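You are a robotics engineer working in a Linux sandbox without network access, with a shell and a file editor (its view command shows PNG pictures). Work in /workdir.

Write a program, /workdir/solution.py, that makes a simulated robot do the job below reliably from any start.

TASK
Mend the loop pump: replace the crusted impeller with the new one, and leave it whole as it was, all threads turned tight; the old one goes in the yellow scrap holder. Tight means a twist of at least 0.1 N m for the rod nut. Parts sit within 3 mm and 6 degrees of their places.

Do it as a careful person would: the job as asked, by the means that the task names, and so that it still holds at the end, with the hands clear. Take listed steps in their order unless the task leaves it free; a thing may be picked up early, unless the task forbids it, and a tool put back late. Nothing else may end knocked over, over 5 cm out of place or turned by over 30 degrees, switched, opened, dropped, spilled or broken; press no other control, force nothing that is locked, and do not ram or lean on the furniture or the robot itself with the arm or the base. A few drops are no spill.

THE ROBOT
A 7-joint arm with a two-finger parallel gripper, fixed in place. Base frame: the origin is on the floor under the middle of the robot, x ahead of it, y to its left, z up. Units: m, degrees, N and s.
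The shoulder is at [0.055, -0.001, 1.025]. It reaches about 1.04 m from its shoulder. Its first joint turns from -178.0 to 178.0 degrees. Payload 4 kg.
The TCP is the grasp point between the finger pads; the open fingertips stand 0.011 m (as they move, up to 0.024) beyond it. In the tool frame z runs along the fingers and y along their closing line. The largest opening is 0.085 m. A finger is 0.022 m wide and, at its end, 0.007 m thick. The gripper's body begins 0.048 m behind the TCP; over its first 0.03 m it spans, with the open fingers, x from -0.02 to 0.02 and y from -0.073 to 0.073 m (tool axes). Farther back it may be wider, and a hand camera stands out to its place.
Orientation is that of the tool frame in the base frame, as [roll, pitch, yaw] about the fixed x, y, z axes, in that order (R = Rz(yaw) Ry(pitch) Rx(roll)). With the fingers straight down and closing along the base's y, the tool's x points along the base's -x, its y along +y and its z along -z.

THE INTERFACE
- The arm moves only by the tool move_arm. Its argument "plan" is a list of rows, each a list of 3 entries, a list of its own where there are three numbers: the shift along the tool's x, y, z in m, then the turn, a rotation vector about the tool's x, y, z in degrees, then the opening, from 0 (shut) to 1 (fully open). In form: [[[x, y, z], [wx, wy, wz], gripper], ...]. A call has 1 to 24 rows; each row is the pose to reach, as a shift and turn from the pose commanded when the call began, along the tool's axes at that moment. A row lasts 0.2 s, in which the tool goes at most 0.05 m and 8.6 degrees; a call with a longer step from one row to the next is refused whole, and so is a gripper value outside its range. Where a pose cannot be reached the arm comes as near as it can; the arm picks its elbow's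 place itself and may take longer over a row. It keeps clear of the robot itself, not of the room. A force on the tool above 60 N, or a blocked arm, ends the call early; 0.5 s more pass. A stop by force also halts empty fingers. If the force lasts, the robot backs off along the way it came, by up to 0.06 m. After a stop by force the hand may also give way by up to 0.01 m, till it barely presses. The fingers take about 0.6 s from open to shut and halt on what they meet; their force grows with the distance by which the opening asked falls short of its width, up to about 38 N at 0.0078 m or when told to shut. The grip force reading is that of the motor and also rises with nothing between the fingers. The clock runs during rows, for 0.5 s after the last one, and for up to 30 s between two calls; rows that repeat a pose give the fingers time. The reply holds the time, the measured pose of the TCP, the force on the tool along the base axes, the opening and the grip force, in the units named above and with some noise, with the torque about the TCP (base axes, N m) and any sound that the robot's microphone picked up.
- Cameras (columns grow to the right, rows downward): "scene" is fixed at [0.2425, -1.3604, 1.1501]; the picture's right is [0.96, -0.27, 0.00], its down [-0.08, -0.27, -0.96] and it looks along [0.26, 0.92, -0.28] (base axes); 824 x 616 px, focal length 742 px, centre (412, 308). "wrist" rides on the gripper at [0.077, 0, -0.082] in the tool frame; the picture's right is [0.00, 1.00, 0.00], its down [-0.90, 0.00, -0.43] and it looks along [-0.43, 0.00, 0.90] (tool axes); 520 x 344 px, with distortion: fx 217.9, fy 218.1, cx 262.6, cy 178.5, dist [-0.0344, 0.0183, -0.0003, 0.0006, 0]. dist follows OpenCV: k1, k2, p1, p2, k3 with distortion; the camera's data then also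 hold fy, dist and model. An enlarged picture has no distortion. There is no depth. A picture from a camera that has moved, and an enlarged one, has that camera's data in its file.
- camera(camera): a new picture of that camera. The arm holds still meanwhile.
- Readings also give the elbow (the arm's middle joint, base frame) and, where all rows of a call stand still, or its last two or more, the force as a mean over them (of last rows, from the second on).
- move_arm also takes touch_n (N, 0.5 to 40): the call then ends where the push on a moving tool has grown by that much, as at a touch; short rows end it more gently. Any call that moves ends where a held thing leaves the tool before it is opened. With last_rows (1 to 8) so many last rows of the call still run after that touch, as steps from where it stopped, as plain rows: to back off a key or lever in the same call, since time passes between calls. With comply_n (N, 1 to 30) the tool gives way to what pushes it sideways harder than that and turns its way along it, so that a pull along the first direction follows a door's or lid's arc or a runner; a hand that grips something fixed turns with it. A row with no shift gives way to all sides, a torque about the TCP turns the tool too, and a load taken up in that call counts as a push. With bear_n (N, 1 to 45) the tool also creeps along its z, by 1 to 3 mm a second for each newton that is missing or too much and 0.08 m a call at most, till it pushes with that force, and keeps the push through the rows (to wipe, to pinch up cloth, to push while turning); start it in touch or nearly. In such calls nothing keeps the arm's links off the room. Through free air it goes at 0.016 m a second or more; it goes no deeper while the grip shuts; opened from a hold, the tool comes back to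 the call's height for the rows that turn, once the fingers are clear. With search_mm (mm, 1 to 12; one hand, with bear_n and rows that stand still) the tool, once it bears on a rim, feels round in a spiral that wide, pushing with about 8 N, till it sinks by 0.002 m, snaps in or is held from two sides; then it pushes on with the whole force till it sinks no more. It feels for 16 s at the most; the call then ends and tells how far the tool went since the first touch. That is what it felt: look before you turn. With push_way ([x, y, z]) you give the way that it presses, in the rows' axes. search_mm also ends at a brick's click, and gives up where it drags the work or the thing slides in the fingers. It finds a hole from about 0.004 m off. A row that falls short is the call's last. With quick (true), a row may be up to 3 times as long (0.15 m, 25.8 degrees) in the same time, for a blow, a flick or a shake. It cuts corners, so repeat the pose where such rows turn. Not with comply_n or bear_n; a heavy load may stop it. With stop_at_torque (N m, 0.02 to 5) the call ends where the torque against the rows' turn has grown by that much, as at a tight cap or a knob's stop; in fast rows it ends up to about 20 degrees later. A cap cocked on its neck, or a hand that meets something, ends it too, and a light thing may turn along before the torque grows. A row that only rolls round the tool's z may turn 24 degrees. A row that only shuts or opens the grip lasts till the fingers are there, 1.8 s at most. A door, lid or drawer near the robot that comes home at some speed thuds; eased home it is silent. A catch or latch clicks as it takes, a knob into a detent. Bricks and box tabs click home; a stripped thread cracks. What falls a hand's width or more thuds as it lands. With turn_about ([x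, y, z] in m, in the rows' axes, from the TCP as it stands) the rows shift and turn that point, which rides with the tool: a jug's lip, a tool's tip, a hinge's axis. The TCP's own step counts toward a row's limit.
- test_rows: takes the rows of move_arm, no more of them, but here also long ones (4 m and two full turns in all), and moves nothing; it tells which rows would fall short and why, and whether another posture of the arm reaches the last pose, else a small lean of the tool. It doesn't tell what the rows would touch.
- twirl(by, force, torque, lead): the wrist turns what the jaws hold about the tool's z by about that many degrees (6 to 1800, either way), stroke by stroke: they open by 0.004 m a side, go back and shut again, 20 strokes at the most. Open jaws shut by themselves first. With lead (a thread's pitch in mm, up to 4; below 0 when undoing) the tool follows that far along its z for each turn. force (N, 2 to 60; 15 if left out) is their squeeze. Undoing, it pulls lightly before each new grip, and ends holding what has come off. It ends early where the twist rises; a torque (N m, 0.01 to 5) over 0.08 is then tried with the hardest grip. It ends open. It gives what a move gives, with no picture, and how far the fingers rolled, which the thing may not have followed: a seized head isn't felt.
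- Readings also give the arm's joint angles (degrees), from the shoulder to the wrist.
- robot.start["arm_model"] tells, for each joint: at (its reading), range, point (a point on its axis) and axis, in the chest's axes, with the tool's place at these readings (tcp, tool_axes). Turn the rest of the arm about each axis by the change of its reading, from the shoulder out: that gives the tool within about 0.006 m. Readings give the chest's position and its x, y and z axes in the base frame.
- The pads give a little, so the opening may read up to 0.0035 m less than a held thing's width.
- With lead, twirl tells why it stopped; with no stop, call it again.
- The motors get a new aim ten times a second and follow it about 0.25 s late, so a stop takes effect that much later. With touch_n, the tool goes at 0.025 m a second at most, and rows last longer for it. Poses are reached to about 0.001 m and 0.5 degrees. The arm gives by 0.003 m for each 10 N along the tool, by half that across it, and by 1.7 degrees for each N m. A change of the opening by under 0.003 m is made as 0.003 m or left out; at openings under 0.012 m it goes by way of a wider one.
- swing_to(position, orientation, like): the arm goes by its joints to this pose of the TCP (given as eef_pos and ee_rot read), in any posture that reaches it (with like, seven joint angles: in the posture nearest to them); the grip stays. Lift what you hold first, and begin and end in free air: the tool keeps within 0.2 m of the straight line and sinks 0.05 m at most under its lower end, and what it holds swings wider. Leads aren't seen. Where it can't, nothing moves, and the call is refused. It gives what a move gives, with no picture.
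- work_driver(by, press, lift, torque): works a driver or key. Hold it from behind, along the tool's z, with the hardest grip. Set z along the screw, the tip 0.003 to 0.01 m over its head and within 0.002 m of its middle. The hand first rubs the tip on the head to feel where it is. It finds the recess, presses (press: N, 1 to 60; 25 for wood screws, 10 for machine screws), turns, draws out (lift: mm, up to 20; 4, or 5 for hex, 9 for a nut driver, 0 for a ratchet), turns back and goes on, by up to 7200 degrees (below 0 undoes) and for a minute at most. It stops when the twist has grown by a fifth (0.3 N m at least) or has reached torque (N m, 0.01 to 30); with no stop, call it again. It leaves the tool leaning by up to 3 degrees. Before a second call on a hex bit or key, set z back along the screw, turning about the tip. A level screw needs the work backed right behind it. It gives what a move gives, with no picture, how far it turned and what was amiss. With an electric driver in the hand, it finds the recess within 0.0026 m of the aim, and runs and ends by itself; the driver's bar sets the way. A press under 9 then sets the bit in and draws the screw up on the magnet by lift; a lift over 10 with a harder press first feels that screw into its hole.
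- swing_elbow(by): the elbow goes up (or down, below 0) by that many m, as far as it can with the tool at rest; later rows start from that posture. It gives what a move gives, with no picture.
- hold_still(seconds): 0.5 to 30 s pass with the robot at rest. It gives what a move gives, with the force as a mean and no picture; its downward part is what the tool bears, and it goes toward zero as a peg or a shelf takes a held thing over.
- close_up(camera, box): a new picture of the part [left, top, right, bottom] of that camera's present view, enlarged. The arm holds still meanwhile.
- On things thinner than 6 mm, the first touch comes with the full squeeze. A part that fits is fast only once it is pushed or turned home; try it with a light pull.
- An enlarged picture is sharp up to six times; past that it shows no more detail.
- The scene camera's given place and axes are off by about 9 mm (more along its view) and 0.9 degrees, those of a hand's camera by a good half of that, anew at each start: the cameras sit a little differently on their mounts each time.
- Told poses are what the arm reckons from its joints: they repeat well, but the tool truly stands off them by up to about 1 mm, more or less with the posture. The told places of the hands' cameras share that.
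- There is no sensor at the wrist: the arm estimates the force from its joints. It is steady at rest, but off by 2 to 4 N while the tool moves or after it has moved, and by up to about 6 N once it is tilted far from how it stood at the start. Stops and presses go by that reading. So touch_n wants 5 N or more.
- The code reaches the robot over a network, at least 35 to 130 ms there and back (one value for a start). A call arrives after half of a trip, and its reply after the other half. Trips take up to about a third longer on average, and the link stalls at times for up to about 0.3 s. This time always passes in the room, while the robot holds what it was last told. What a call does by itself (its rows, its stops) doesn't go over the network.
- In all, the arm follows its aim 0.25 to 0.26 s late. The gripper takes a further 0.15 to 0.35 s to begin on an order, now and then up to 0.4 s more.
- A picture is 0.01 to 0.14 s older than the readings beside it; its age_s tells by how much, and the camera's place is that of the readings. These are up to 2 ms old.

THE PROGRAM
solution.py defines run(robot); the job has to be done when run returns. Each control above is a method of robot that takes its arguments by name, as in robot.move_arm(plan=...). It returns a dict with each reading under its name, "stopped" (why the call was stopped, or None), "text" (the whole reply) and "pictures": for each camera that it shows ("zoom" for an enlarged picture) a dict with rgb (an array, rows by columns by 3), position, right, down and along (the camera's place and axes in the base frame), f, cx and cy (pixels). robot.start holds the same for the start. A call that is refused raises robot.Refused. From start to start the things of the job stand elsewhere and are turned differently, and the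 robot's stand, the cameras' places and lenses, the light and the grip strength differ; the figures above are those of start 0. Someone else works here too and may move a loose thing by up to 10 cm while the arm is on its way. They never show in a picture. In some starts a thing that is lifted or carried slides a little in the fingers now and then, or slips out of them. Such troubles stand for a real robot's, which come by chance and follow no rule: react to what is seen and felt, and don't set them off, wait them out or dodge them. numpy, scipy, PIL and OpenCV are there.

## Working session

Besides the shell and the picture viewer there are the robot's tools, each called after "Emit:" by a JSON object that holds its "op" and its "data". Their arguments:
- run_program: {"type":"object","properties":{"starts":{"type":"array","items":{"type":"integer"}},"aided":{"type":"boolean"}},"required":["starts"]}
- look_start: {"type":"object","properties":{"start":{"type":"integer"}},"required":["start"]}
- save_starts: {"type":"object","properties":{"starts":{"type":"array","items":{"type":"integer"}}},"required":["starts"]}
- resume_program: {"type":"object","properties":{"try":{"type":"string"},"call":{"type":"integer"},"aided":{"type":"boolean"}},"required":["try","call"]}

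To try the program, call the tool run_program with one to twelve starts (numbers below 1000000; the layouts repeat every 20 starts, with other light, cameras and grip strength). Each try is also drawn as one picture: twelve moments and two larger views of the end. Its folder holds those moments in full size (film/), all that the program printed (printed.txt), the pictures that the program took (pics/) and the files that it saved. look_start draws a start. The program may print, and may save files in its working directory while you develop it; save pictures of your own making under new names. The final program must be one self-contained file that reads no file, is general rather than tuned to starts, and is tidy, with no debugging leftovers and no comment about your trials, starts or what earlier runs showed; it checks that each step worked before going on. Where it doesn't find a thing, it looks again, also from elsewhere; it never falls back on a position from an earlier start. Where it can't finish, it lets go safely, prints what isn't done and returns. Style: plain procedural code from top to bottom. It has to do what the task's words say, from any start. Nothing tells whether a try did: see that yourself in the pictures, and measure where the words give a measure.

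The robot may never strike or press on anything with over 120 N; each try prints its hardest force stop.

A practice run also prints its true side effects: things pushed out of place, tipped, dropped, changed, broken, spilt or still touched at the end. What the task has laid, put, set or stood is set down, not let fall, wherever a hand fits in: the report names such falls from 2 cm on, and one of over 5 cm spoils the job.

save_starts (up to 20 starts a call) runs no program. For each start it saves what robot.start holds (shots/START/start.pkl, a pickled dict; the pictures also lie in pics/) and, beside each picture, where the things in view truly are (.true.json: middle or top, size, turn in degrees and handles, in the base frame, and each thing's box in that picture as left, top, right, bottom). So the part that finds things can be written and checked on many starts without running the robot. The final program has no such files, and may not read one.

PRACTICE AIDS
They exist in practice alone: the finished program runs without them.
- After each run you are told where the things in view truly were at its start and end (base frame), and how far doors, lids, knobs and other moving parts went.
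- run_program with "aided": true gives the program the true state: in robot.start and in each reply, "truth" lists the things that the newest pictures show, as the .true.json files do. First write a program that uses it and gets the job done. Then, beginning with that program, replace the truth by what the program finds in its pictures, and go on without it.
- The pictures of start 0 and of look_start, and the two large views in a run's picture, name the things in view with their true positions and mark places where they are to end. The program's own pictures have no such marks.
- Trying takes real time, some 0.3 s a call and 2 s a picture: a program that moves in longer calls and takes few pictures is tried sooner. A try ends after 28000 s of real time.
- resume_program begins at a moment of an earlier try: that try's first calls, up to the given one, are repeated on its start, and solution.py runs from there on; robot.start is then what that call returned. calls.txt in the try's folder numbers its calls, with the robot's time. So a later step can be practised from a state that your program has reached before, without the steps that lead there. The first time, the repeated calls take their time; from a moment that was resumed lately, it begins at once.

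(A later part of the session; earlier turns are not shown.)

```bash
cd /workdir; cat src/e.py
```

```text
# ---------------------------------------------------------------------------------------------- looking before each step

def snap_past_held(points, margin=0.008):
    shot = snap(points, margin)
    if arm.held:
        blank_part(shot, arm.held.form, shot.tool @ arm.held.grip)
    return shot


def look_at_pump(post, level, gap=None):
    """Measure the pump from the pose post(), which depends on where the pump stands; follow it if it has been moved."""
    for _ in range(4):
        travel(post(), gap)
        shot = snap_past_held(np.concatenate([around(carried(pump.pose, z * UP), 0.05) for z in (0.05, ROD_TIP)]))
        pose, score = fit_standing(shot, pump_shape(), turned(pump.pose, (-6, -3, 0, 3, 6)), 0.014, True, level)
        log('  pump', show(pose), round(score, 2))
        if score > 0.5:
            moved, pump.pose = apart(origin(pose), origin(pump.pose)), pose
            if moved < 0.008:
                return
        else:
            seek_pump()
    raise Stuck('the pump was not found again')


def look_at_rod_tips():
    shot = snap_past_held(carried(pump.pose, TIPS.points), 0.004)
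    for _ in range(2):
        pump.pose = refine(shot, TIPS, pump.pose, np.array([1, 1, 0, 0, 0, 1.5]))
    log('  tips', show(pump.pose), round(likeness(shot, TIPS, pump.pose), 2))


def seek_pump():
    middle = carried(pump.pose, 0.1 * UP)
    travel(viewing(middle, azimuth(middle), 0.36, (0, 15)))
    shot = snap_past_held(around(middle, 0.17))
    pose, score = fit_standing(shot, pump_shape(), turned(pump.pose, range(-45, 46, 5)), 0.12, True)
    log('  seek pump', show(pose), round(score, 2))
    if score > 0.45:
        pump.pose = pose


def look_at_part(part):
    """Measure a part on the bench from over it, following it if it has been moved. Gives the way to grip it."""
    for attempt in range(6):
        if part.fallen and not part.lost:
            pose, score = examine(part, floor_under(part, part.pose))
            part.pose, part.lost = (pose, False) if score > 0.35 else (part.pose, True)
        if part.lost:
            seek_part(part)
        way = choose_grip(part)
        post, tilt = look_post(way.pose @ inverse(way.grip)), round(tilt_of(way.pose))
        close_by = apart(origin(post), origin(arm.aim)) < 0.025 and angle_between(post, arm.aim) < 10
        if not close_by:
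            travel(post, way.width + 2 * ROOM, descend=False)
        approach(post, way, way.width + 2 * ROOM)
        shot = snap(carried(way.pose, part.loose_form.points), 0.02)
        part.pose = way.pose
        pose, score = fit_resting(shot, part, floor_under(part, way.pose), 0.012 if part.fallen else 0.02, tilt, facing(way.pose))
        log('  part', part.name, tilt, 'turn', way.turn, 'way', round(yaw_and_lean(post)[0]), yaw_and_lean(post)[1].round(), round(way.room*1e3, 1), way.width, show(pose), round(score, 2))
        if score < (0.33 if part.fallen else 0.55):
            part.lost, part.fallen = True, part.fallen or attempt > 0
            continue
        part.pose = pose
        if apart(middle_of(part, pose), middle_of(part, way.pose)) < (0.012 if way.room > ENOUGH_ROOM else 0.005):
            return way
    raise Stuck(f'the {part.name} was not found')


def examine(part, point):
    """Look at a spot from two sides. Gives the pose in which the part would lie there, and how well both views bear that out."""
    standing, target = obstacles(part), point + part.height / 2 * UP
    column = np.array([(0.046, 0, bench.z + 0.176, *pump.pose[:2, 3])])
    posts = []
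    for turn, lean in [(turn, 0) for turn in range(-150, 151, 30)] + [(0, 25), (0, 45)]:
        post = leaned_into_reach(viewing(target, azimuth(point) + turn, 0.36, (0, lean)))
        lens = origin(post @ eye.mount)
        flaw = 10 * (clearance(post, FULL_GAP, standing) < 0.005) + hidden(lens, around(point, part.radius), column).mean()
        posts.append(SimpleNamespace(tool=post, lens=lens, flaw=flaw))
    shots = []
    for post in max(itertools.combinations(posts, 2), key=lambda two: apart(two[0].lens, two[1].lens) - two[0].flaw - two[1].flaw):
        travel(post.tool, FULL_GAP)
        shots.append(snap(around(target, max(part.radius, part.height / 2) + 0.025)))
        blank_others(shots[-1], part)
    fits = []
    for tilt in part.tilts if part.fallen else (0,):
        poses, scores = zip(*(fit_resting(shot, part, np.append(point[:2], bench.z), 0.02 + 0.3 * part.radius, tilt) for shot in shots))
        rays = [origin(viewpoint(shot)) - middle_of(part, pose) for shot, pose in zip(shots, poses)]
        for floor in (0, 0.004, 0.008):
            first, second = (frame(ray * floor / ray[2]) @ pose for ray, pose in zip(rays, poses))
            fits.append((first, np.mean(scores) - 25 * apart(middle_of(part, first), middle_of(part, second)) - 5 * floor))
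        log('    tilt', tilt, np.round(scores, 2), np.round([s for _, s in fits[-3:]], 2))
    return max(fits, key=lambda fit: fit[1])


def seek_part(part):
    """Find a lost part among the things that have changed on the bench."""
    best, tried = (None, 0.35), []
    for post, before in bench.lookouts:
        swing(post)
        for patch in changes(before, snap(), part)[:3]:
            if all(apart(patch.middle, point) > 0.015 for point in tried):
                tried.append(patch.middle)
                found = examine(part, np.append(patch.middle[:2], bench.z))
                log('  seek', patch.middle.round(3), show(found[0]), round(found[1], 2))
                best = max(best, found, key=lambda fit: fit[1])
                if best[1] > 0.5:
                    break
        if best[1] > 0.5:
            break
    if best[0] is not None:
        part.pose, part.lost = best[0], False
    elif part.fallen and apart(origin(part.pose), origin(pump.pose)) < 0.09:
        log('  ON PUMP?')
        take_off_pump(part)
        part.lost = False
        park()
    else:
        part.fallen = True
        raise Again


def look_in_hand():
    """Measure how the held part sits in the fingers; it may have slid or swung between the pads."""
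    part = arm.held
    shot = snap(carried(arm.tool @ part.grip, part.form.points), 0.01)
    firm, loose = np.array([3, 3, 0, 0, 0, 3 * part.keyed]), np.array([3, 3, 2, 2, 2, 3 * part.keyed])
    pose = refine(shot, part.form, search(shot, part.form, turned(shot.tool @ part.grip, (-3, 0, 3) if part.keyed else (0,)), 0.004), firm)
    pinch = frame((0, 0, finger_tip(part.width) - 0.006))
    slid = [shot.tool @ pinch @ frame((0, 0, dz * MM), (0, swing, 0)) @ inverse(pinch) @ part.grip
            for dz in range(-4, 15, 3) for swing in range(-24, 25, 6)]
    other = max((refine(shot, part.form, guess, loose) for guess in (pose, search(shot, part.form, slid, 0.008))),
                key=lambda laying: likeness(shot, part.form, laying))
    log('  in hand', part.name, 'was', (origin(part.grip)*1e3).round(2), 'firm', (origin(inverse(shot.tool) @ pose)*1e3).round(2), round(likeness(shot, part.form, pose), 2), 'loose', (origin(inverse(shot.tool) @ other)*1e3).round(2), (shot.tool[:3, :3].T @ (other[:3, 2] - pose[:3, 2])*57.3).round(1)[:2], round(likeness(shot, part.form, other), 2))
    if likeness(shot, part.form, other) > likeness(shot, part.form, pose) + 0.06 \
            and (abs(other[2, 3] - pose[2, 3]) > 0.0015 or tilt_of(inverse(pose) @ other) > 2.5):
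        pose = other
        log('  SLID')
    part.grip = inverse(shot.tool) @ pose


def sits_square(part):
    """Whether the held part sits in the fingers as it should for fitting."""
    look_in_hand()
    return tilt_of(frame(turn=(180, 0, 0)) @ part.grip) < 2.5 and abs(part.grip[0, 3] - part.ahead) < 0.0015 \
        and abs(part.grip[2, 3] - part.grip_z) < 0.003


# ---------------------------------------------------------------------------------------------- taking and setting down

def reach_down(tool):
    """Lower the open fingers slowly to a pose; they must meet nothing on the way."""
    if feel(tool) and np.linalg.norm(origin(arm.tool) - origin(tool)) > 0.002:
        log('  met something', (arm.tool[2, 3] - tool[2, 3])*1e3)
        bench.failed.append(tool)
        raise Again


def approach(tool, way, gap):
    """Come to a pose on the way to a grip; feel the way there if room is short."""
    if way.room > ENOUGH_ROOM:
        go(tool, gap=gap)
    else:
        jaws(gap)
        reach_down(tool)


def grasp(part, pose, width):
    """Shut the jaws on a part that is in this pose."""
    arm.width = width
    jaws(0.0)
    if not -0.004 < arm.gap - width < 0.003:
        raise Again
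    part.grip = inverse(arm.tool) @ pose
    part.grip[1, 3] -= middle_of(part, part.grip)[1]
    arm.held = part


def let_go():
    arm.held = None
    jaws(arm.width + ROOM)


def rise_clear():
    """Draw the empty hand straight up until it is over the pump's height."""
    go(raised(arm.aim, max(bench.z + 0.21 - arm.aim[2, 3], 0.01)), 0.015)


def between_rods():
    """The tool's yaw that puts the camera between two rods and winds the wrist least."""
    return min((yaw_of(pump.pose) + 60 + 120 * k for k in range(3)), key=lambda yaw: abs(wrist_angle(yaw, origin(pump.pose))))


def over_pump(part, yaw):
    """The pose over a seated part in which the fingers clear the pump."""
    tool = gripping(part, origin(seat_of(part)), yaw)
    return raised(tool, bench.z + 0.225 - tool[2, 3])


def grip_on_pump(part, yaw):
    """Look at the pump, then reach down and grip a seated part with the tool at the yaw()."""
    look_at_pump(lambda: over_pump(part, yaw()), min(part.seat[2] + part.grip_z, ROD_TIP), FULL_GAP)
    tool = gripping(part, origin(seat_of(part)), yaw())
    go(raised(tool, bench.z + 0.205 - tool[2, 3]), gap=part.width + ROOM * (1 + part.fallen))
    reach_down(tool)
    grasp(part, seat_of(part), part.width)


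def take_off_pump(part):
    grip_on_pump(part, between_rods)
    part.on_pump = False
    if feel(raised(arm.aim, part.entry + 0.003), 10):
        log('  lift met something')
    go(raised(arm.aim, bench.z + ROD_TIP + 0.012 - (arm.aim @ part.grip)[2, 3]), 0.015)


def pick_up(part):
    """Take a part off the bench in whatever way it can be had. Gives the tilt with which it can be set down again."""
    way = look_at_part(part)
    tool = part.pose @ inverse(way.grip)
    summit = carried(part.pose, part.form.points)[:, 2].max()
    approach(raised(tool, summit + 0.011 - carried(tool, finger_tip(way.width) * UP)[2]), way, way.width + ROOM)
    reach_down(tool)
    grasp(part, part.pose, way.width)
    part.fallen = tilt_of(part.pose) > 20
    go(raised(arm.aim, 0.015), 0.01)
    return round(tilt_of(part.pose)) - way.turn


def take_off_bench(part):
    """Take a part with the hand upright. If it has fallen over, or stands where the hand has to lean, put that right first."""
    for _ in range(7):
        tilt = pick_up(part)
        if not part.fallen and np.linalg.norm(yaw_and_lean(arm.aim)[1]) < 5:
            return
        park(tilt)
    raise Stuck(f'the {part.name} cannot be stood up')


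def set_down(pose):
    """Lower the held part until it rests in this pose, and let go."""
    part = arm.held
    travel(raised(pose, 0.018) @ inverse(part.grip))
    touched = feel(raised(pose, -0.008) @ inverse(part.grip), 5, 0.003)
    log('  down', touched, round(tilt_of(pose)), round(((arm.tool @ part.grip)[2, 3] - pose[2, 3])*1e3, 1), 'way', round(yaw_and_lean(arm.aim)[0]), yaw_and_lean(arm.aim)[1].round())
    yaw, lean = yaw_and_lean(arm.aim)
    part.pose, part.grip_yaw = pose, yaw - yaw_of(pose) if np.linalg.norm(lean) < 5 else None
    let_go()
    go(raised(arm.aim, part.height + 0.04 - part.grip_z), 0.015)


def park(tilt=0):
    set_down(choose_spot(arm.held, arm.aim @ arm.held.grip, arm.width, tilt))


def scrap():
    """Set the held part down in the middle of the scrap holder."""
    part, standing = arm.held, obstacles(arm.held)
    poses = [pose for pose in turned(upright(bench.holder), range(0, 360, 15))
             if abs(wrist_angle(yaw_and_lean(pose @ inverse(part.grip))[0], bench.holder)) < 150]
    set_down(max(poses, key=lambda pose: clearance(raised(pose, 0.06) @ inverse(part.grip), part.width + ROOM, standing)))


def shift_pump(goal):
    """Take the whole pump by its tube, ease its weight off the mat and slide it to a point a few cm away."""
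    def yaw():
        way = goal - origin(pump.pose)
        return min((yaw_of(pump.pose) + 60 + 120 * k for k in range(3)), key=lambda angle: abs(heading(angle) @ way))
    grip_on_pump(pump.whole, yaw)
    slide = frame(goal - origin(pump.pose))
    go(raised(arm.aim, 0.012), 0.002, free=False)
    go(slide @ arm.aim, 0.003, free=False)
    go(raised(arm.aim, -0.012), 0.002, free=False)
    let_go()
    pump.pose = slide @ pump.pose
    rise_clear()


# ---------------------------------------------------------------------------------------------- fitting parts

def insert(part, yaw, rest=0.0):
    """Slide the held part on until it stands rest over its seat. yaw() is the tool's yaw, where the part leaves that free."""
    def holding(height):
        pose = raised(seat_of(part), height)
        if not part.keyed:
            pose = pose @ frame(turn=(yaw() - yaw_and_lean(pose @ inverse(part.grip))[0]) * UP)
        return pose @ inverse(part.grip)

    def height():
        return (arm.tool @ part.grip)[2, 3] - seat_of(part)[2, 3]
    over_rods = ROD_TIP - part.seat[2]
    for _ in range(3):
        look_at_pump(lambda: holding(over_rods + 0.028), min(part.seat[2] + part.entry, ROD_TIP))
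        if over_rods < 0.03:
            look_at_rod_tips()
        if not sits_square(part):
            break
        go(holding(over_rods + 0.006), 0.01)
        if over_rods > 0.03:
            if feel(holding(part.entry + 0.004)):
                log('  met something', show(arm.tool @ part.grip))
        error = inverse(seat_of(part)) @ arm.tool @ part.grip
        log('    off', (origin(error)*1e3).round(2), round(yaw_of(error), 1))
        touched = feel(holding(rest - 0.006), 5, 0.002)
        log('  inserted', part.name, touched, round(height()*1e3, 2), arm.force, (origin(inverse(seat_of(part)) @ arm.tool @ part.grip)*1e3).round(2)[:2])
        for _ in range(2):
            if rest + 0.001 < height() < part.entry + 0.002:
                feel_way_in()
                log('  SEARCHED', round(height()*1e3, 2), arm.force, (origin(inverse(seat_of(part)) @ arm.tool @ part.grip)*1e3).round(2)[:2])
        if height() < rest + 0.001:
            part.on_pump, part.pose = True, None
            return
        go(raised(arm.aim, max(part.entry + 0.004 - height(), 0.002)), 0.003, free=False)
    park()
    raise Again


def feel_way_in():
    """The held part stands on a rim: feel round for the way in, pressing lightly."""
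    start_from(arm.robot.move_arm(plan=[[[0, 0, 0], [0, 0, 0], 0.0]] * 3, bear_n=8, search_mm=2))


def install(part):
    take_off_bench(part)
    insert(part, between_rods)
    let_go()
    rise_clear()


# ---------------------------------------------------------------------------------------------- the nuts

STROKE = 320
THREAD = 0.005
LEAD = PITCH * STROKE / 360


def come_round_nut(nut, wound):
    """Bring the open jaws round a nut on its rod."""
    def yaw():
        return azimuth(origin(seat_of(nut))) + wound
    look_at_pump(lambda: over_pump(nut, yaw()), ROD_TIP, 0.06)
    tool = gripping(nut, origin(seat_of(nut)) + nut.rise * UP, yaw())
    go(raised(tool, 0.018), gap=nut.width + ROOM)
    reach_down(tool)


def grip_nut(nut, wound):
    """With the open jaws round a nut: wind the wrist, centre on the nut and shut. Gives the nut's height over its seat, as seen."""
    if abs(wound - winding()) > 5:
        roll(wound - winding())
    guess = raised(seat_of(nut), nut.rise)
    shot = snap(carried(guess, NUT.points))
    pose, score = fit_standing(shot, NUT, [guess], 0.005)
    seen = refine(shot, NUT, pose, np.array([3, 3, 2, 0, 0, 0]))[2, 3] - seat_of(nut)[2, 3]
    log('  nut', show(pose)[0], round(score, 2), 'rise', round(nut.rise*1e3, 2), 'seen', round(seen*1e3, 2), 'moved', ((origin(pose) - origin(guess))*1e3).round(2)[:2])
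    if score < 0.5:
        raise Again
    pump.pose = frame(origin(pose) - origin(guess)) @ pump.pose
    go(gripping(nut, origin(pose), yaw_of(arm.aim)))
    grasp(nut, pose, nut.width)
    return seen


def comes_away(nut):
    """Pull lightly on the held nut. If it follows, lift it off its rod; if not, ease off again."""
    before = arm.tool[2, 3]
    nudge(0.0025)
    log('  pull', round((arm.tool[2, 3] - before)*1e3, 2))
    if arm.tool[2, 3] - before < 0.0013:
        nudge(-0.0025)
        return False
    nut.on_pump = nut.caught = False
    nut.grip = inverse(arm.tool) @ upright(origin(arm.tool) - nut.grip_z * UP)
    go(raised(arm.aim, 0.015), 0.005)
    return True


def undo(nut):
    """Unscrew a nut and lift it off its rod."""
    come_round_nut(nut, -STROKE / 2)
    for _ in range(14):
        grip_nut(nut, -STROKE / 2)
        roll(STROKE, free=False)
        nut.rise = min(nut.rise + LEAD, THREAD)
        if nut.rise > 0.8 * THREAD and comes_away(nut):
            return
        let_go()
    raise Stuck('a rod nut does not come off')


def do_up(nut):
    """Set a nut on its rod, start it until a light pull shows that it has caught, and run it down."""
    if nut.on_pump:
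        come_round_nut(nut, STROKE / 2)
    else:
        take_off_bench(nut)
    for _ in range(16):
        if not nut.on_pump:
            insert(nut, lambda: azimuth(origin(seat_of(nut))) + STROKE / 2, THREAD)
            nut.rise = THREAD - LEAD / 2
        if not arm.held:
            grip_nut(nut, STROKE / 2)
        if not nut.caught:
            nudge(-0.0008)
        free = roll(-STROKE, free=False, **({'stop_at_torque': 0.4} if nut.caught else {}))
        log('  stroke', free, arm.twist)
        nut.rise = max(nut.rise - LEAD, 0.0)
        if not nut.caught and nut.rise < THREAD - 2 * LEAD:
            if comes_away(nut):
                continue
            nut.caught = True
        let_go()
        if nut.rise == 0:
            return rise_clear()
    raise Stuck('a rod nut does not catch its thread')


def tighten(nut):
    """Turn a nut until the twist is reached, and once more to see that it holds."""
    come_round_nut(nut, 70)
    for _ in range(6):
        seen = grip_nut(nut, 70)
        arm.held = None
        reply = arm.robot.twirl(by=270, torque=0.2, lead=PITCH / MM, force=30)
        start_from(reply)
        let_go()
        log('  twirl', reply['stopped'], reply.get('fingers rolled'))
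        if 'torque asked' in str(reply['stopped']) and abs(reply['fingers rolled']) < 30 and seen < 0.0015:
            return rise_clear()
    raise Stuck('a rod nut does not come tight')


# ---------------------------------------------------------------------------------------------- the job

def prepare(robot):
    arm.robot, arm.opening, arm.width, arm.held = robot, FULL_GAP, FULL_GAP - ROOM, None
    start_from(robot.start)
    picture = robot.start['pictures']['wrist']
    eye.mount, eye.fix = inverse(arm.tool) @ camera_frame(picture), np.eye(4)
    eye.f, eye.centre, eye.size = picture['f'], np.array([picture['cx'], picture['cy']]), np.array(picture['rgb'].shape[1::-1])
    bench.z, bench.failed = BENCH_HEIGHT, []
    list_parts()


def get_bearings():
    overview, holder_view = survey()
    calibrate()
    map_bench(overview)
    bench.holder = find_holder(holder_view) - 0.016 * UP
    log('  holder', bench.holder.round(4))
    pump.new.pose[2, 3] = bench.z + 0.004


def persist(step, *args):
    """Do a step, and again from its start if the part is missed or gets away."""
    for _ in range(6):
        log('STEP', step.__name__, [getattr(a, 'name', a) for a in args])
        try:
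            return step(*args)
        except Again:
            dropped, arm.held = arm.held, None
            log('  AGAIN', dropped is not None)
            jaws(max(arm.opening, arm.width + ROOM))
            if dropped and not dropped.on_pump:
                fell_from = arm.tool @ dropped.grip
                dropped.pose = upright((*fell_from[:2, 3], bench.z), facing(fell_from))
                dropped.fallen = dropped.lost = True
            rise_clear()
    raise Stuck('a part keeps getting away')


def bring_near(part):
    park(pick_up(part))


def remove(part):
    if not part.on_pump:
        take_off_bench(part)
    elif part.form is NUT:
        undo(part)
    else:
        take_off_pump(part)
    if part is pump.old:
        scrap()
    else:
        park()


def run(robot):
    prepare(robot)
    persist(get_bearings)
    too_far = max(apart(origin(seat_of(nut)), SHOULDER) for nut in pump.nuts) - 0.672
    outward = too_far * heading(azimuth(origin(pump.pose)))
    if too_far > 0.004:
        persist(shift_pump, origin(pump.pose) - outward)
    keep_places()
    remember_bench()
    persist(bring_near, pump.new)
    for part in (*pump.nuts, pump.top, pump.tube, pump.cover, pump.old):
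        persist(remove, part)
    for part in (pump.new, pump.cover, pump.tube, pump.top):
        persist(install, part)
    for nut in pump.nuts[::-1]:
        persist(do_up, nut)
    for nut in pump.nuts[::-1]:
        persist(tighten, nut)
    if too_far > 0.004:
        persist(shift_pump, origin(pump.pose) + outward)
    look_at_pump(lambda: over_pump(pump.top, between_rods()), ROD_TIP, FULL_GAP)
```

```bash
cd /workdir; cat dev/mk.sh dev/rec.py dev/x6.py dev/dr.py dev/st.sh dev/l.sh dev/lg.sh; ls runs | tail -12; ls runs/019_start4
```

```text
#!/bin/bash
cd /workdir; bash dev/build.sh "src/a.py src/b.py src/c.py src/d.py src/e.py $EXTRA" $1 $2

# ---------------------------------------------------------------- development harness
import pickle as _pk, os as _os, time as _time, traceback as _tb, builtins as _bi
_LOG = [None]
def log(*a):
    if _LOG[0] is None: _LOG[0] = open('log.txt', 'a')
    _bi.print(*a, file=_LOG[0], flush=True)
def show(p): return (origin(p)*1e3).round(2), round(yaw_of(p), 1), round(tilt_of(p), 1)
np.set_printoptions(suppress=True)
def _pack(r):
    r = dict(r)
    r['pictures'] = {k: dict(p, rgb=cv2.imencode('.png', p['rgb'])[1]) for k, p in r.get('pictures', {}).items()}
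    return r
def _unpack(r):
    r = dict(r)
    r['pictures'] = {k: dict(p, rgb=cv2.imdecode(p['rgb'], 1)) for k, p in r['pictures'].items()}
    return r
def load_rec(path):
    out = []
    with open(path, 'rb') as f:
        while True:
            try: out.append(_pk.load(f))
            except EOFError: return out
_STD = ('clock','eef_pos','ee_rot','force','moment','finger_gap','grasp_force','joint angles','elbow','chest position','chest axes',"joints allow a turn about the tool's z of",'mean force','stops so far')
class Break(BaseException): pass
class Rec:
    def __init__(self, robot, replay=None, upto=0):
        self.robot, self.Refused, self.n = robot, robot.Refused, 0
        self.old = load_rec(replay)[:upto+1] if replay else []
        self.f = open('rec.pkl', 'wb')
        first = self.old[0] if self.old else ('start', {}, _pack(robot.start))
        _pk.dump(first, self.f)
        self.start = _unpack(first[2])
    def __getattr__(self, name):
        def call(**kw):
            if self.n + 1 == len(self.old) and 'after' in globals() and not self.__dict__.get('broke'):
                self.broke = True; raise Break()
            self.n += 1
            if self.n < len(self.old):
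                item = self.old[self.n]
                if item[0] != name: raise RuntimeError(f'replay differs at {self.n}: {item[0]} / {name}')
            else:
                try: item = (name, kw, _pack(getattr(self.robot, name)(**kw)))
                except self.Refused as e: item = (name, kw, str(e))
            _pk.dump(item, self.f); self.f.flush()
            if isinstance(item[2], str):
                log(f'#{self.n} {name} REFUSED', item[2]); raise self.Refused(item[2])
            r = _unpack(item[2])
            opts = {k: v for k, v in kw.items() if k not in ('plan', 'like')}
            if name in ('camera', 'close_up'):
                log(f'#{self.n} {name}', opts)
                for t in r.get('truth', []):
                    if 'tilt' in t and t['name'] not in ('leaflet',):
                        key = (t['name'], tuple(t['centre']), t['yaw'], t['tilt'])
                        if key not in self.__dict__.setdefault('told', set()):
                            self.told.add(key); log('      T', t['name'], t['centre'], 'yaw', t['yaw'], 'tilt', t['tilt'], t['foot_top_z'])
            elif 'eef_pos' in r:
                extra = [l for l in r['text'].split('\n') if l.split(':')[0] not in _STD]
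                log(f"#{self.n} {name[:5]} t{r['clock']}", *r['eef_pos'], '|', *r['ee_rot'], 'F', *r['force'], 'Mz', r['moment'][2], 'g', r['finger_gap'], r['grasp_force'], 'j7', r['joint angles'][6], opts or '', extra or '')
            else: log(f'#{self.n} {name}', r['text'])
            return r
        return call
_run = run
def run(robot):
    t = _time.process_time()
    try:
        try: _run(Rec(robot, *REPLAY))
        except Break: log('--- after'); after()
    except Exception:
        log(_tb.format_exc())
    log('cpu', _time.process_time() - t)

import random
_travel, _take_off_pump, _prepare = travel, take_off_pump, prepare
SAB = SimpleNamespace(done=set())
def prepare(robot):
    _prepare(robot)
    SAB.rng = random.Random(int(robot.start['pictures']['scene']['position'][0] * 1e4))
def chance(part, phase, p):
    key = (id(part), phase)
    if key in SAB.done or part is pump.whole: return False
    SAB.done.add(key)
    return SAB.rng.random() < p
def slip(step):
    part, arm.held = arm.held, None
    follow([frame(step * k) @ arm.aim for k in (1, 2, 3, 4)], gap=arm.width + 0.012)
    arm.held = part
    log('  DROPPED', part.name, origin(arm.tool).round(3))
    raise Again
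def take_off_pump(part):
    if part.fallen or part is pump.top or not chance(part, 'lift', P_LIFT): return _take_off_pump(part)
    grip_on_pump(part, between_rods)
    part.on_pump = False
    feel(raised(arm.aim, part.entry + 0.003), 10)
    go(raised(arm.aim, SAB.rng.uniform(0.0, 0.03)), 0.015)
    slip(0.01 * UP)
def travel(goal, gap=None, descend=True):
    part, rng = arm.held, SAB.rng
    if part and not part.fallen:
        high = arm.aim[2, 3] > bench.z + 0.15
        if high and chance(part, 'off', P_OFF):
            way = (origin(goal) - origin(arm.aim)) * (1, 1, 0)
            _travel(frame(way * rng.uniform(0.0, 0.7)) @ arm.aim)
            slip(0.015 * way / max(np.linalg.norm(way), 0.01))
        if not high and chance(part, ('on', pump.old.on_pump), P_ON):
            go(raised(arm.aim, rng.uniform(0.04, 0.08)))
            tool = arm.aim @ frame(turn=(0, rng.uniform(10, 40), 0))
            if comfortable(tool) and clearance(tool, arm.width + ROOM, obstacles(part)) > 0.01: go(tool)
            slip(0.01 * UP)
    return _travel(goal, gap, descend)
P_LIFT, P_OFF, P_ON = 0.5, 0.3, 0.6
# one line per drop: what was found, against the truth; usage: dr.py prefix
import sys, glob, re
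for d in sorted(glob.glob(f'/workdir/runs/{sys.argv[1]}*')):
    print('==', d.split('/')[-1]); cur = ''; n = 0; name = None; truth = False
    for l in open(d + '/log.txt'):
        w = l.split()
        if not w: continue
        if l[0] == '#':
            n = w[0]
            if 'left the tool' in l: cur += ' REALSLIP'
            if 'passed its limit' in l: cur += ' FORCE'
            if 'out of reach' in l: cur += ' short'
        elif w[0] == 'DROPPED':
            if cur: print(cur)
            name = ' '.join(w[1:3]); cur = f'  {n} {w[1][:4]}-{w[2][:4]}'; truth = True
        elif w[0] == 'T' and truth and ' '.join(w[1:3]) == name:
            z = float(w[5].strip('],'))
            if name != 'rod nut' or abs(z - 0.907) > 0.001: cur += f" T(z{(z-0.74)*1e3:.0f},t{w[9]})"; truth = False
        elif w[0] == 'seek': cur += f' s{w[-1]}'
        elif w[0] == 'part' and cur and name:
            m = re.search(r'(\d+) turn (\d+) way \S+ \[(.*?)\] (\S+)', l)
            cur += f" [{m[1]}-{m[2]} l{m[3].split()[1].strip('.')} r{float(m[4]):.0f} {w[-1]}]"
        elif w[0] in ('AGAIN', 'met', 'ON', 'SLID', 'SEARCHED'):
            if w[0] != 'AGAIN' or '[' in cur or ' s' in cur or not cur: cur += f' {w[0]}' + (n if w[0] == 'AGAIN' else '')
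        elif w[0] in ('inserted',) and cur: print(cur, 'OK'); cur = ''; name = None
        elif w[0] == 'STEP' and cur and ('[' in cur) and not cur.endswith(('met', str(prev))): print(cur, '.'); cur = ''; name = None
        elif 'Stuck:' in l or 'Error' in l: cur += ' ' + l.strip()[-70:]
        if w[0] == 'AGAIN': prev = n
    print(cur, 'end', n)
#!/bin/bash
# summary of notable events; usage: st.sh prefix [width lines]
for d in /workdir/runs/$1*; do r=$(basename $d); echo "== $r grip $(grep -o ' g 0.018[0-9]* [0-9.]*' $d/log.txt | head -1)"; bash /workdir/dev/l.sh $r 0 99999 400 | awk '/STEP/{step=$2" "$3" "$4} /AGAIN|SLID|SEARCHED|Stuck:|Error|met some|seek |REFUSED|out of reach|heard|down False|TURN|FOUND|ON PUMP/{ if ($0 ~ /^#/) {n=$1; sub(/.*\[./,""); print "  " n, $0} else print "  " step, "|", $0}' | cut -c1-${2:-150} | head -${3:-14}; done
#!/bin/bash
# program's own log lines; usage: l.sh run [from to] [width]
awk -v a=${2:-0} -v b=${3:-99999} '/^#/{n=substr($1,2)+0} n>=a&&n<=b{ if ($0 !~ /^#/ && $0 !~ /^      T/) print n $0; else if ($0 ~ /^#.*(stopped|heard|reach|REFUSED)/ && $0 !~ /changed by as much/) print }' /workdir/runs/$1/log.txt | sed -e 's/array(//g; s/np.float64//g; s/  */ /g; s/\([0-9]\.[0-9][0-9][0-9][0-9]\)[0-9]*/\1/g; s/\[ /[/g' | cut -c1-${4:-170}
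#!/bin/bash
# usage: lg.sh run from to
awk -v a=$2 -v b=$3 '/^#/{n=substr($1,2)+0} n>=a&&n<=b' /workdir/runs/$1/log.txt | sed -e "s/the force on the tool changed by as much as was asked; the commanded pose now lies on the/touch;/; s/{'camera': //; s/, 'box.*//; s/move_ //; s/'fingers rolled: /roll /" | cut -c1-${4:-200}
018_start4
018_start6
018_start8
018_start9
019_start1
019_start10
019_start11
019_start2
019_start4
019_start6
019_start8
019_start9
calls.txt
film
film.png
log.txt
pics
printed.txt
rec.pkl
solution.py
```

```bash
cd /workdir; python3 dev/dr.py 019 2>&1 | cut -c1-220 | head -100
```

```text
== 019_start1
  #54 new-impe T(z14,t0) s0.81 [0-0 l22 r75 0.89] .
  #270 rod-nut T(z8,t0) s0.67 [0-0 l28 r7 0.69]
  #293 rod-nut T(z8,t180) s0.6 [180-90 l-40 r13 0.52] [90-90 l45 r10 0.59] [0-0 l0 r22 0.65] .
  #393 rese-tube T(z109,t32) s-0.6 s0.13 s-0.19 s-0.33 s-0.25 s-0.13 s-0.23 s0.24 ON met AGAIN#471 s0.25 s0.19 s0.05 s-0.32 s0.11 s0.02 s-0.21 ON met AGAIN#541 s0.28 s0.29 s-0.31 s-0.45 s-0.02 s-0.11 s-0.28 ON met AGAIN#
== 019_start10
  #55 new-impe T(z14,t0) s0.79 [0-0 l31 r71 0.9] .
  #156 rod-nut T(z8,t0) s0.64 [0-0 l-0 r5 0.61] .
  #321 rod-nut T(z-732,t180) s0.1 s0.06 s0.12 s0.03 s-0.09 AGAIN#372 s0.05 s0.13 s-0.14 s0.12 AGAIN#415 s0.11 s0.07 s0.06 s0.15 AGAIN#458 s0.07 s0.12 s0.03 s0.03 AGAIN#501 s0.15 s-0.09 s0.08 s0.12 s0.06 AGAIN#551 <run_pa
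== 019_start11
  #55 new-impe T(z14,t0) s0.82 [0-0 l10 r78 0.86] .
  #216 rod-nut T(z8,t0) s0.68 [0-0 l0 r9 0.63] .
  #331 rese-tube T(z116,t0) s0.1 s-0.46 s-0.24 s0.04 s-0.37 s-0.01 s0.13 ON [0-0 l0 r18 0.73]
  #419 rese-tube T(z35,t0) s0.6 [0-0 l0 r16 0.73] .
  #476 crus-impe T(z18,t90) s0.1 s-0.25 s0.19 s0.25 s0.24 s0.13 s0.28 AGAIN#540 s-0.11 s0.22 s-0.11 s0.25 s0.29 s0.07 AGAIN#598 s-0.12 s0.19 s0.22 s0.23 s0.26 s0.11 AGAIN#656 s-0.48 s0.22 s0.54 [90-0 l-0 r29 0.67] AGAIN#
== 019_start2
  #270 rese-top T(z14,t5) s0.67 [0-0 l34 r8 0.83]
  #293 rese-top T(z14,t5) s0.65 [0-0 l31 r8 0.82] [0-0 l0 r33 0.81] .
  #345 rese-tube T(z116,t0) s0.1 s-0.6 s0.32 s0.03 s-0.18 s-0.27 s-0.63 s0.29 ON [0-0 l0 r15 0.57]
  #443 rese-tube T(z35,t0) s0.55 [0-0 l-0 r10 0.56] .
  #481 pump-cove s-0.1 s-0.08 s0.13 s-0.19 s0.01 s-0.45 ON T(z16,t0) [0-0 l0 r22 0.76] .
  #578 crus-impe T(z65,t0) s0.28 s-0.11 s-0.14 s0.13 s-0.33 ON [0-0 l0 r20 0.75]
  #653 crus-impe T(z10,t0) s0.77 [0-0 l0 r18 0.76] .
  #692 new-impe T(z12,t138) s0.56 [138-0 l-10 r0 0.33] [138-0 l-10 r1 0.32] s0.55 [138-0 l-10 r1 0.34] [138-0 l-10 r2 0.31] s0.54 [138-0 l-10 r0 0.32] s0.55 [138-0 l-10 r1 0.32] <run_path>.Stuck: the new impeller was not
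== 019_start4
  #183 rod-nut T(z8,t0) s-0.14 s0.07 s0.13 s0.59 [0-0 l31 r9 0.09] s-0.48 s0.05 s0.59 [0-0 l31 r9 0.07] s0.04 s0.09 s0.15 s0.59 [0-0 l31 r9 0.15] s0.04 s0.05 s0.6 [0-0 l31 r9 0.11] s0.2 s0.05 <run_path>.Stuck: the arm wa
== 019_start6
  #55 new-impe T(z14,t0) s0.83 [0-0 l22 r75 0.87] .
  #308 rese-tube s0.07 s-0.01 s0.14 s-0.33 s-0.35 s-0.14 s0.19 ON T(z35,t0) [0-0 l-0 r18 0.69]
  #398 rese-tube T(z35,t0) s0.6 [0-0 l19 r7 0.69] [0-0 l-0 r12 0.87] .
  #471 crus-impe T(z12,t139) s0.25 s-0.51 s-0.12 s0.51 [138-0 l-10 r-11 0.26] s0.0 s0.33 s-0.12 s0.77 [138-0 l-20 r4 0.47] [138-0 l0 r25 0.15] s0.39 s-0.01 s0.11 s0.1 s-0.13 s0.07 s0.0 [138-0 l-0 r28 0.15] s0.79 [138-90 
  #729 pump-cove T(z16,t0) s0.85 [0-0 l0 r22 0.82] OK
  #771 rese-tube T(z28,t90) s0.6 [90-0 l-0 r35 0.63] [90-90 l-40 r9 0.58] [0-0 l-0 r49 0.68] OK
  #878 rod-nut T(z9,t90) s0.11 s0.35 s0.48 s0.18 s0.09 s0.1 [90-0 l20 r64 0.67] [90-90 l-40 r25 0.67] [0-0 l0 r67 0.66] OK
  #1059 rod-nut T(z9,t90) s-0.32 s0.61 [90-0 l0 r70 0.63] [90-90 l-35 r36 0.68] [0-0 l-0 r67 0.64] OK
  #1201 rod-nut T(z8,t0) s0.01 s-0.3 s0.68 [0-0 l-0 r36 0.66] OK
 end #1342
== 019_start8
  #64 new-impe T(z14,t0) s0.78 [0-0 l34 r48 0.92] .
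  #281 rod-nut T(z9,t90) s0.58 <run_path>.Stuck: the hand cannot get at the rod nut end #294
== 019_start9
  #295 rese-tube T(z110,t32) s-0.55 s0.24 s0.13 s0.18 s-0.47 s0.02 s0.0 s-0.31 ON AGAIN#375 s-0.53 s0.22 s0.13 s0.19 s-0.25 s-0.34 s0.09 s-0.0 ON AGAIN#456 s-0.54 s0.16 s0.12 s0.19 s-0.29 s-0.32 s-0.51 s-0.3 ON AGAIN#535
```

```bash
cd /workdir; bash dev/lg.sh 019_start4 180 330 170 | grep -v "tilt [0-9]* \[" | cut -c1-150 | head -120
```

```text
#180 t338.0 0.4659 -0.3998 0.9572 | 180.0 0.1 115.1 F -0.8 -2.6 -2.0 Mz -0.08 g 0.0185 32.9 j7 139.0  
#181 t339.1 0.4183 -0.4 0.9572 | 180.0 0.1 115.1 F -0.8 -2.4 1.2 Mz -0.03 g 0.0185 32.5 j7 140.9  
#182 t339.9 0.4185 -0.4004 0.948 | -179.9 0.1 115.6 F -1.6 -0.8 -0.2 Mz 0.02 g 0.0185 33.1 j7 141.0  
#183 t341.3 0.3584 -0.4005 0.948 | -180.0 0.1 115.6 F -1.6 -0.8 -0.5 Mz -0.14 g 0.0317 0.1 j7 144.8  ['heard: thud']
  DROPPED rod nut [ 0.358 -0.4    0.948]
  AGAIN True
#184 t342.1 0.3585 -0.4007 0.948 | -179.9 0.1 115.6 F -1.1 -0.6 -0.4 Mz -0.14 g 0.0317 0.1 j7 144.7  
#185 t342.9 0.3583 -0.3999 0.9583 | -180.0 0.1 115.6 F -1.0 -1.4 -0.7 Mz -0.13 g 0.0317 0.0 j7 145.2  
STEP remove ['rod nut']
#186 t344.4 0.3585 -0.4 1.0203 | 179.8 0.1 115.7 F -1.1 -1.1 -1.3 Mz -0.09 g 0.0851 0.1 j7 148.1  
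#187 swing t353.0 0.541 -0.4683 1.0752 | -179.8 -22.9 -44.2 F -0.7 -1.2 -0.4 Mz 0.18 g 0.0851 0.0 j7 -6.8 {'position': [0.5414419331755872, -0.4682589
#188 hold_ t354.1 0.5411 -0.4683 1.075 | -179.8 -22.9 -44.1 F -0.6 -1.4 -0.4 Mz 0.18 g 0.0851 0.0 j7 -6.8 {'seconds': 0.5} 
#189 close_up 'wrist'
#190 t358.6 0.4498 -0.3215 0.9901 | -179.9 -0.1 174.5 F -2.0 -1.9 -0.5 Mz -0.01 g 0.0851 0.0 j7 -141.1  
#191 hold_ t359.7 0.4499 -0.3214 0.9902 | -179.9 -0.1 174.6 F -2.0 -2.1 -0.5 Mz -0.01 g 0.0851 0.1 j7 -141.0 {'seconds': 0.5} 
#192 close_up 'wrist'
#193 t364.4 0.5916 -0.3357 0.9906 | -179.9 0.0 -21.2 F -3.0 -3.3 0.4 Mz -0.08 g 0.0851 0.1 j7 3.7  
#194 t365.5 0.606 -0.3374 0.9918 | -179.9 -0.1 -5.1 F -0.8 -1.6 -0.6 Mz -0.16 g 0.0851 0.1 j7 19.3  
#195 hold_ t366.6 0.6056 -0.3376 0.9915 | -179.9 -0.1 -5.3 F -0.9 -1.4 -0.4 Mz -0.15 g 0.0851 0.0 j7 19.2 {'seconds': 0.5} 
#196 close_up 'wrist'
  seek [ 0.528 -0.33   0.748] (array([ 534.38, -323.97,  750.16]), 179.7, 90.0) -0.14
#197 t372.5 0.3552 -0.7109 0.9931 | -161.1 -1.7 -151.9 F -0.3 -2.2 -0.4 Mz 0.0 g 0.0851 0.0 j7 -84.1  
#198 hold_ t373.7 0.3551 -0.7109 0.9926 | -161.1 -1.9 -151.8 F -0.5 -2.0 -1.3 Mz -0.02 g 0.0851 0.0 j7 -84.0 {'seconds': 0.5} 
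#199 close_up 'wrist'
#200 t378.4 0.4822 -0.6448 0.9917 | 161.6 -6.9 13.4 F -1.2 -1.9 -1.3 Mz 0.1 g 0.0851 0.1 j7 63.9  
#201 t379.4 0.4938 -0.6377 0.992 | 160.5 -2.0 28.7 F -0.9 -2.0 -1.2 Mz -0.01 g 0.0851 0.0 j7 78.7  
#202 hold_ t380.5 0.4938 -0.6377 0.9921 | 160.5 -2.0 28.7 F -1.1 -1.8 -1.5 Mz 0.0 g 0.0851 0.0 j7 78.7 {'seconds': 0.5} 
#203 close_up 'wrist'
  seek [ 0.424 -0.674  0.748] (array([ 432.2 , -652.12,  750.16]), -170.1, 90.0) 0.07
#204 t386.9 0.3402 -0.399 0.9912 | -176.8 -0.8 -133.2 F -0.7 -2.5 -0.9 Mz -0.04 g 0.0851 0.1 j7 -74.9  
#205 t388.3 0.3102 -0.3513 0.9913 | -179.5 0.1 -165.6 F -0.3 -2.9 0.1 Mz -0.14 g 0.0851 0.0 j7 -106.2  
#206 hold_ t389.4 0.3102 -0.3515 0.9909 | -179.6 0.0 -165.4 F -0.3 -2.8 0.1 Mz -0.15 g 0.0851 0.1 j7 -106.0 {'seconds': 0.5} 
#207 close_up 'wrist'
#208 t394.1 0.4497 -0.3171 0.9908 | 179.8 0.0 -1.5 F -1.7 -2.1 -0.7 Mz -0.06 g 0.0851 0.0 j7 28.2  
#209 t395.1 0.4629 -0.3143 0.9904 | 179.9 0.0 14.6 F -1.5 -1.2 0.7 Mz -0.02 g 0.0851 0.0 j7 40.9  
#210 hold_ t396.2 0.4632 -0.3142 0.9904 | 179.9 0.0 14.5 F -1.6 -1.1 0.9 Mz -0.01 g 0.0851 0.1 j7 40.8 {'seconds': 0.5} 
#211 close_up 'wrist'
  seek [ 0.387 -0.333  0.748] (array([ 394.35, -325.87,  750.16]), -179.4, 90.0) 0.13
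#212 t398.6 0.4633 -0.3142 1.0201 | 179.8 -0.1 14.5 F -2.2 -1.7 -0.1 Mz 0.0 g 0.0851 0.1 j7 41.7  
#213 swing t401.8 0.5457 -0.2514 1.0751 | 179.9 -22.8 -27.2 F -0.3 -1.7 -2.0 Mz 0.02 g 0.0851 0.1 j7 8.9 {'position': [0.5458113593330065, -0.25108024
#214 hold_ t402.9 0.5457 -0.2514 1.0747 | 179.9 -22.7 -27.1 F -0.3 -1.7 -1.9 Mz 0.02 g 0.0851 0.0 j7 8.9 {'seconds': 0.5} 
#215 close_up 'wrist'
#216 t405.9 0.3794 -0.4723 0.9907 | -179.8 0.0 -109.1 F -1.7 -1.7 -0.2 Mz -0.1 g 0.0851 0.1 j7 -35.3  
#217 hold_ t407.0 0.3798 -0.4718 0.9905 | -179.9 -0.1 -109.0 F -1.6 -1.6 -0.4 Mz -0.12 g 0.0851 0.1 j7 -35.3 {'seconds': 0.5} 
#218 close_up 'wrist'
#219 t411.8 0.4276 -0.3365 0.9914 | 179.9 0.1 55.0 F -1.3 -2.9 0.8 Mz -0.1 g 0.0851 0.0 j7 99.5  
#220 t412.8 0.432 -0.324 0.9904 | 179.9 0.0 71.1 F -1.4 -3.5 -0.1 Mz -0.07 g 0.0851 0.0 j7 112.6  
#221 hold_ t413.9 0.4321 -0.324 0.9904 | 179.9 0.0 70.9 F -1.4 -3.5 -0.1 Mz -0.07 g 0.0851 0.1 j7 112.5 {'seconds': 0.5} 
#222 close_up 'wrist'
  seek [ 0.406 -0.398  0.748] (array([ 403.75, -396.81,  740.16]), 0.5, 0.0) 0.59
#223 t418.1 0.3804 -0.4009 0.9501 | -179.9 -31.2 10.7 F -0.7 -1.0 0.7 Mz -0.17 g 0.0425 0.1 j7 103.3  
#224 t419.5 0.38 -0.4013 0.8191 | -179.9 -31.1 10.9 F -1.8 -1.2 -0.4 Mz -0.16 g 0.0425 0.1 j7 119.6  
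#225 hold_ t420.6 0.3798 -0.4009 0.8188 | -179.9 -31.0 10.9 F -1.6 -1.1 -0.6 Mz -0.14 g 0.0425 0.1 j7 119.6 {'seconds': 0.5} 
#226 close_up 'wrist'
  part rod nut 0 turn 0 way 11 [ 0. 31.] 9.1 0.02 (array([ 403.89, -396.99,  740.16]), 0.5, 0.0) 0.09
#227 t422.7 0.3797 -0.401 1.0197 | 179.9 -31.1 10.8 F -0.6 -1.8 -0.7 Mz 0.03 g 0.0851 0.0 j7 96.1  
#228 swing t428.7 0.5412 -0.4681 1.0752 | -179.8 -23.0 -44.1 F -0.5 -1.5 -2.4 Mz -0.11 g 0.0851 0.0 j7 -7.1 {'position': [0.5414419331755872, -0.46825
#229 hold_ t429.8 0.5411 -0.4682 1.0748 | -179.8 -23.0 -44.1 F -0.4 -1.5 -2.4 Mz -0.12 g 0.0851 0.0 j7 -7.1 {'seconds': 0.5} 
#230 close_up 'wrist'
#231 t434.2 0.4507 -0.3222 0.9902 | 180.0 0.0 174.5 F -0.8 -2.3 0.8 Mz -0.02 g 0.0851 0.0 j7 -141.2  
#232 hold_ t435.3 0.4507 -0.3226 0.9904 | -180.0 0.0 174.7 F -0.8 -1.9 0.8 Mz -0.02 g 0.0851 0.1 j7 -141.0 {'seconds': 0.5} 
#233 close_up 'wrist'
#234 t440.1 0.5932 -0.3375 0.9912 | 179.7 0.2 -21.2 F -1.8 -0.7 0.6 Mz -0.03 g 0.0851 0.0 j7 3.6  
#235 t441.1 0.6062 -0.3397 0.9913 | 179.8 0.0 -5.0 F -0.9 -1.3 -0.1 Mz -0.1 g 0.0851 0.1 j7 19.4  
#236 hold_ t442.2 0.6058 -0.3398 0.991 | 179.8 0.0 -5.2 F -0.4 -0.9 -0.4 Mz -0.09 g 0.0851 0.0 j7 19.3 {'seconds': 0.5} 
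#237 close_up 'wrist'
  seek [ 0.529 -0.331  0.748] (array([ 515.54, -343.63,  745.55]), -178.9, 57.0) -0.48
#238 t448.1 0.3537 -0.7111 0.9899 | -161.1 -1.7 -151.9 F 0.7 -0.5 1.8 Mz -0.08 g 0.0851 0.1 j7 -83.7  
#239 hold_ t449.2 0.3537 -0.7109 0.991 | -161.0 -1.9 -151.8 F 0.2 -0.5 1.6 Mz -0.11 g 0.0851 0.0 j7 -83.6 {'seconds': 0.5} 
#240 close_up 'wrist'
#241 t454.2 0.4813 -0.6455 0.9899 | 162.1 -6.7 12.8 F -0.8 -0.5 -1.1 Mz 0.02 g 0.0851 0.1 j7 64.1  
#242 t455.2 0.4939 -0.6383 0.9913 | 160.6 -1.7 28.5 F -0.6 -1.8 -1.0 Mz -0.1 g 0.0851 0.1 j7 78.9  
#243 hold_ t456.4 0.4939 -0.6386 0.9914 | 160.6 -1.8 28.3 F -1.1 -1.9 -0.7 Mz -0.01 g 0.0851 0.0 j7 78.8 {'seconds': 0.5} 
#244 close_up 'wrist'
  seek [ 0.424 -0.675  0.748] (array([ 423.11, -652.5 ,  756.16]), -179.5, 180.0) 0.05
#245 t458.9 0.493 -0.638 1.0191 | 158.9 -2.2 28.8 F -0.8 -0.9 -1.5 Mz -0.03 g 0.0851 0.0 j7 79.6  
#246 swing t463.2 0.5461 -0.2509 1.0753 | 180.0 -23.0 -27.2 F 0.6 -0.9 -1.2 Mz -0.14 g 0.0851 0.0 j7 8.9 {'position': [0.5458113593330065, -0.25108024
#247 hold_ t464.3 0.5462 -0.2511 1.0748 | 180.0 -23.0 -27.2 F 0.8 -0.9 -1.1 Mz -0.15 g 0.0851 0.1 j7 9.0 {'seconds': 0.5} 
#248 close_up 'wrist'
#249 t467.8 0.3422 -0.4496 0.9904 | 180.0 0.1 -139.7 F -0.4 -1.8 -0.4 Mz -0.01 g 0.0851 0.1 j7 -59.8  
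#250 hold_ t468.9 0.3425 -0.4495 0.9905 | -180.0 0.0 -139.5 F -0.4 -1.7 -0.3 Mz -0.01 g 0.0851 0.1 j7 -59.6 {'seconds': 0.5} 
#251 close_up 'wrist'
#252 t473.7 0.4479 -0.3608 0.9909 | 179.7 0.3 17.7 F -2.3 -1.9 -1.2 Mz -0.12 g 0.0851 0.1 j7 65.6  
#253 t474.9 0.4637 -0.3483 0.9914 | -179.9 -0.2 40.9 F -2.4 -2.0 -0.8 Mz -0.16 g 0.0851 0.0 j7 84.6  
#254 hold_ t476.0 0.464 -0.3482 0.9913 | -179.9 -0.2 40.8 F -2.7 -1.8 -0.5 Mz -0.14 g 0.0851 0.0 j7 84.5 {'seconds': 0.5} 
#255 close_up 'wrist'
  seek [ 0.403 -0.399  0.748] (array([ 403.71, -396.53,  740.16]), 0.5, 0.0) 0.59
#256 t479.6 0.381 -0.4008 0.9501 | 179.9 -30.9 11.1 F -2.4 -0.4 0.8 Mz -0.13 g 0.0416 0.0 j7 102.4  
#257 t481.0 0.3803 -0.4003 0.8189 | -180.0 -30.9 11.1 F -1.3 -1.5 0.3 Mz 0.03 g 0.0416 0.0 j7 118.3  
#258 hold_ t482.1 0.3803 -0.4001 0.8197 | 179.9 -30.8 11.1 F -1.4 -1.3 0.1 Mz 0.01 g 0.0416 0.1 j7 118.2 {'seconds': 0.5} 
#259 close_up 'wrist'
  part rod nut 0 turn 0 way 11 [ 0. 31.] 9.2 0.02 (array([ 403.95, -396.86,  740.16]), 0.5, 0.0) 0.07
#260 t484.3 0.3799 -0.4007 1.0204 | 179.8 -30.8 11.0 F -0.1 -1.2 0.0 Mz 0.02 g 0.0851 0.0 j7 95.2  
#261 swing t490.3 0.5417 -0.4686 1.0744 | -179.9 -23.0 -44.0 F -2.1 -2.0 -0.1 Mz 0.11 g 0.0851 0.1 j7 -7.3 {'position': [0.5414419331755872, -0.468258
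#262 hold_ t491.4 0.5418 -0.4683 1.0746 | -179.8 -23.0 -43.9 F -2.0 -1.5 -0.3 Mz 0.09 g 0.0851 0.0 j7 -7.3 {'seconds': 0.5} 
#263 close_up 'wrist'
#264 t495.8 0.4464 -0.3302 0.9917 | -179.8 -0.2 173.6 F 0.5 -1.7 -0.8 Mz -0.03 g 0.0851 0.0 j7 -140.8  
#265 hold_ t496.9 0.4464 -0.3299 0.9911 | -179.9 -0.3 173.8 F -0.5 -1.7 -1.2 Mz 0.0 g 0.0851 0.1 j7 -140.6 {'seconds': 0.5} 
#266 close_up 'wrist'
#267 t501.6 0.5891 -0.348 0.9909 | -179.7 0.0 -22.4 F -0.2 -0.3 -1.2 Mz -0.04 g 0.0851 0.0 j7 4.0  
#268 t502.6 0.6019 -0.3508 0.9915 | 179.8 -0.2 -6.4 F -2.0 -2.2 -0.6 Mz -0.08 g 0.0851 0.0 j7 19.6  
#269 hold_ t503.7 0.6019 -0.3508 0.9917 | 179.8 -0.2 -6.5 F -2.2 -2.0 -0.4 Mz -0.09 g 0.0851 0.1 j7 19.4 {'seconds': 0.5} 
#270 close_up 'wrist'
  seek [ 0.525 -0.34   0.748] (array([ 530.25, -324.23,  758.16]), -179.3, 90.0) 0.04
#271 t509.7 0.3553 -0.7116 0.991 | -160.7 -1.7 -151.8 F 0.2 -0.7 -2.4 Mz -0.13 g 0.0851 0.0 j7 -84.2  
#272 hold_ t510.8 0.3553 -0.7115 0.991 | -160.6 -1.9 -151.7 F 0.5 -0.6 -2.4 Mz -0.1 g 0.0851 0.0 j7 -84.1 {'seconds': 0.5} 
#273 close_up 'wrist'
#274 t515.6 0.4832 -0.6454 0.9912 | 161.6 -6.8 13.3 F -1.4 -0.7 -0.5 Mz 0.01 g 0.0851 0.1 j7 64.5  
#275 t516.6 0.4958 -0.6388 0.9913 | 160.6 -1.7 28.8 F -1.9 -1.9 -1.4 Mz 0.08 g 0.0851 0.0 j7 79.5  
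#276 hold_ t517.7 0.4954 -0.6391 0.9914 | 160.6 -1.8 28.6 F -2.0 -2.0 -1.2 Mz 0.1 g 0.0851 0.1 j7 79.3 {'seconds': 0.5} 
#277 close_up 'wrist'
  seek [ 0.426 -0.675  0.748] (array([ 421.78, -652.89,  740.16]), 0.5, 0.0) 0.09
#278 t524.0 0.4644 -0.3859 0.9917 | -177.4 -0.7 -130.3 F -1.2 -1.6 0.7 Mz -0.12 g 0.0851 0.0 j7 -84.6  
#279 t525.2 0.46 -0.3476 0.9917 | -179.9 -0.1 -153.9 F -0.1 -1.5 0.7 Mz -0.08 g 0.0851 0.0 j7 -108.1  
#280 hold_ t526.4 0.4601 -0.3477 0.9912 | 180.0 -0.1 -153.7 F 0.1 -1.4 0.2 Mz -0.03 g 0.0851 0.0 j7 -107.9 {'seconds': 0.5} 
#281 close_up 'wrist'
#282 t531.1 0.5896 -0.2868 0.9909 | 180.0 0.2 9.8 F -1.4 -2.3 0.1 Mz -0.09 g 0.0851 0.1 j7 28.5  
#283 t532.1 0.6026 -0.281 0.9907 | -179.9 0.2 26.3 F -1.6 -2.8 -0.4 Mz 0.02 g 0.0851 0.1 j7 43.3  
#284 hold_ t533.2 0.6024 -0.2808 0.9916 | 180.0 0.1 26.2 F -1.9 -2.6 -0.1 Mz -0.04 g 0.0851 0.1 j7 43.2 {'seconds': 0.5} 
#285 close_up 'wrist'
```

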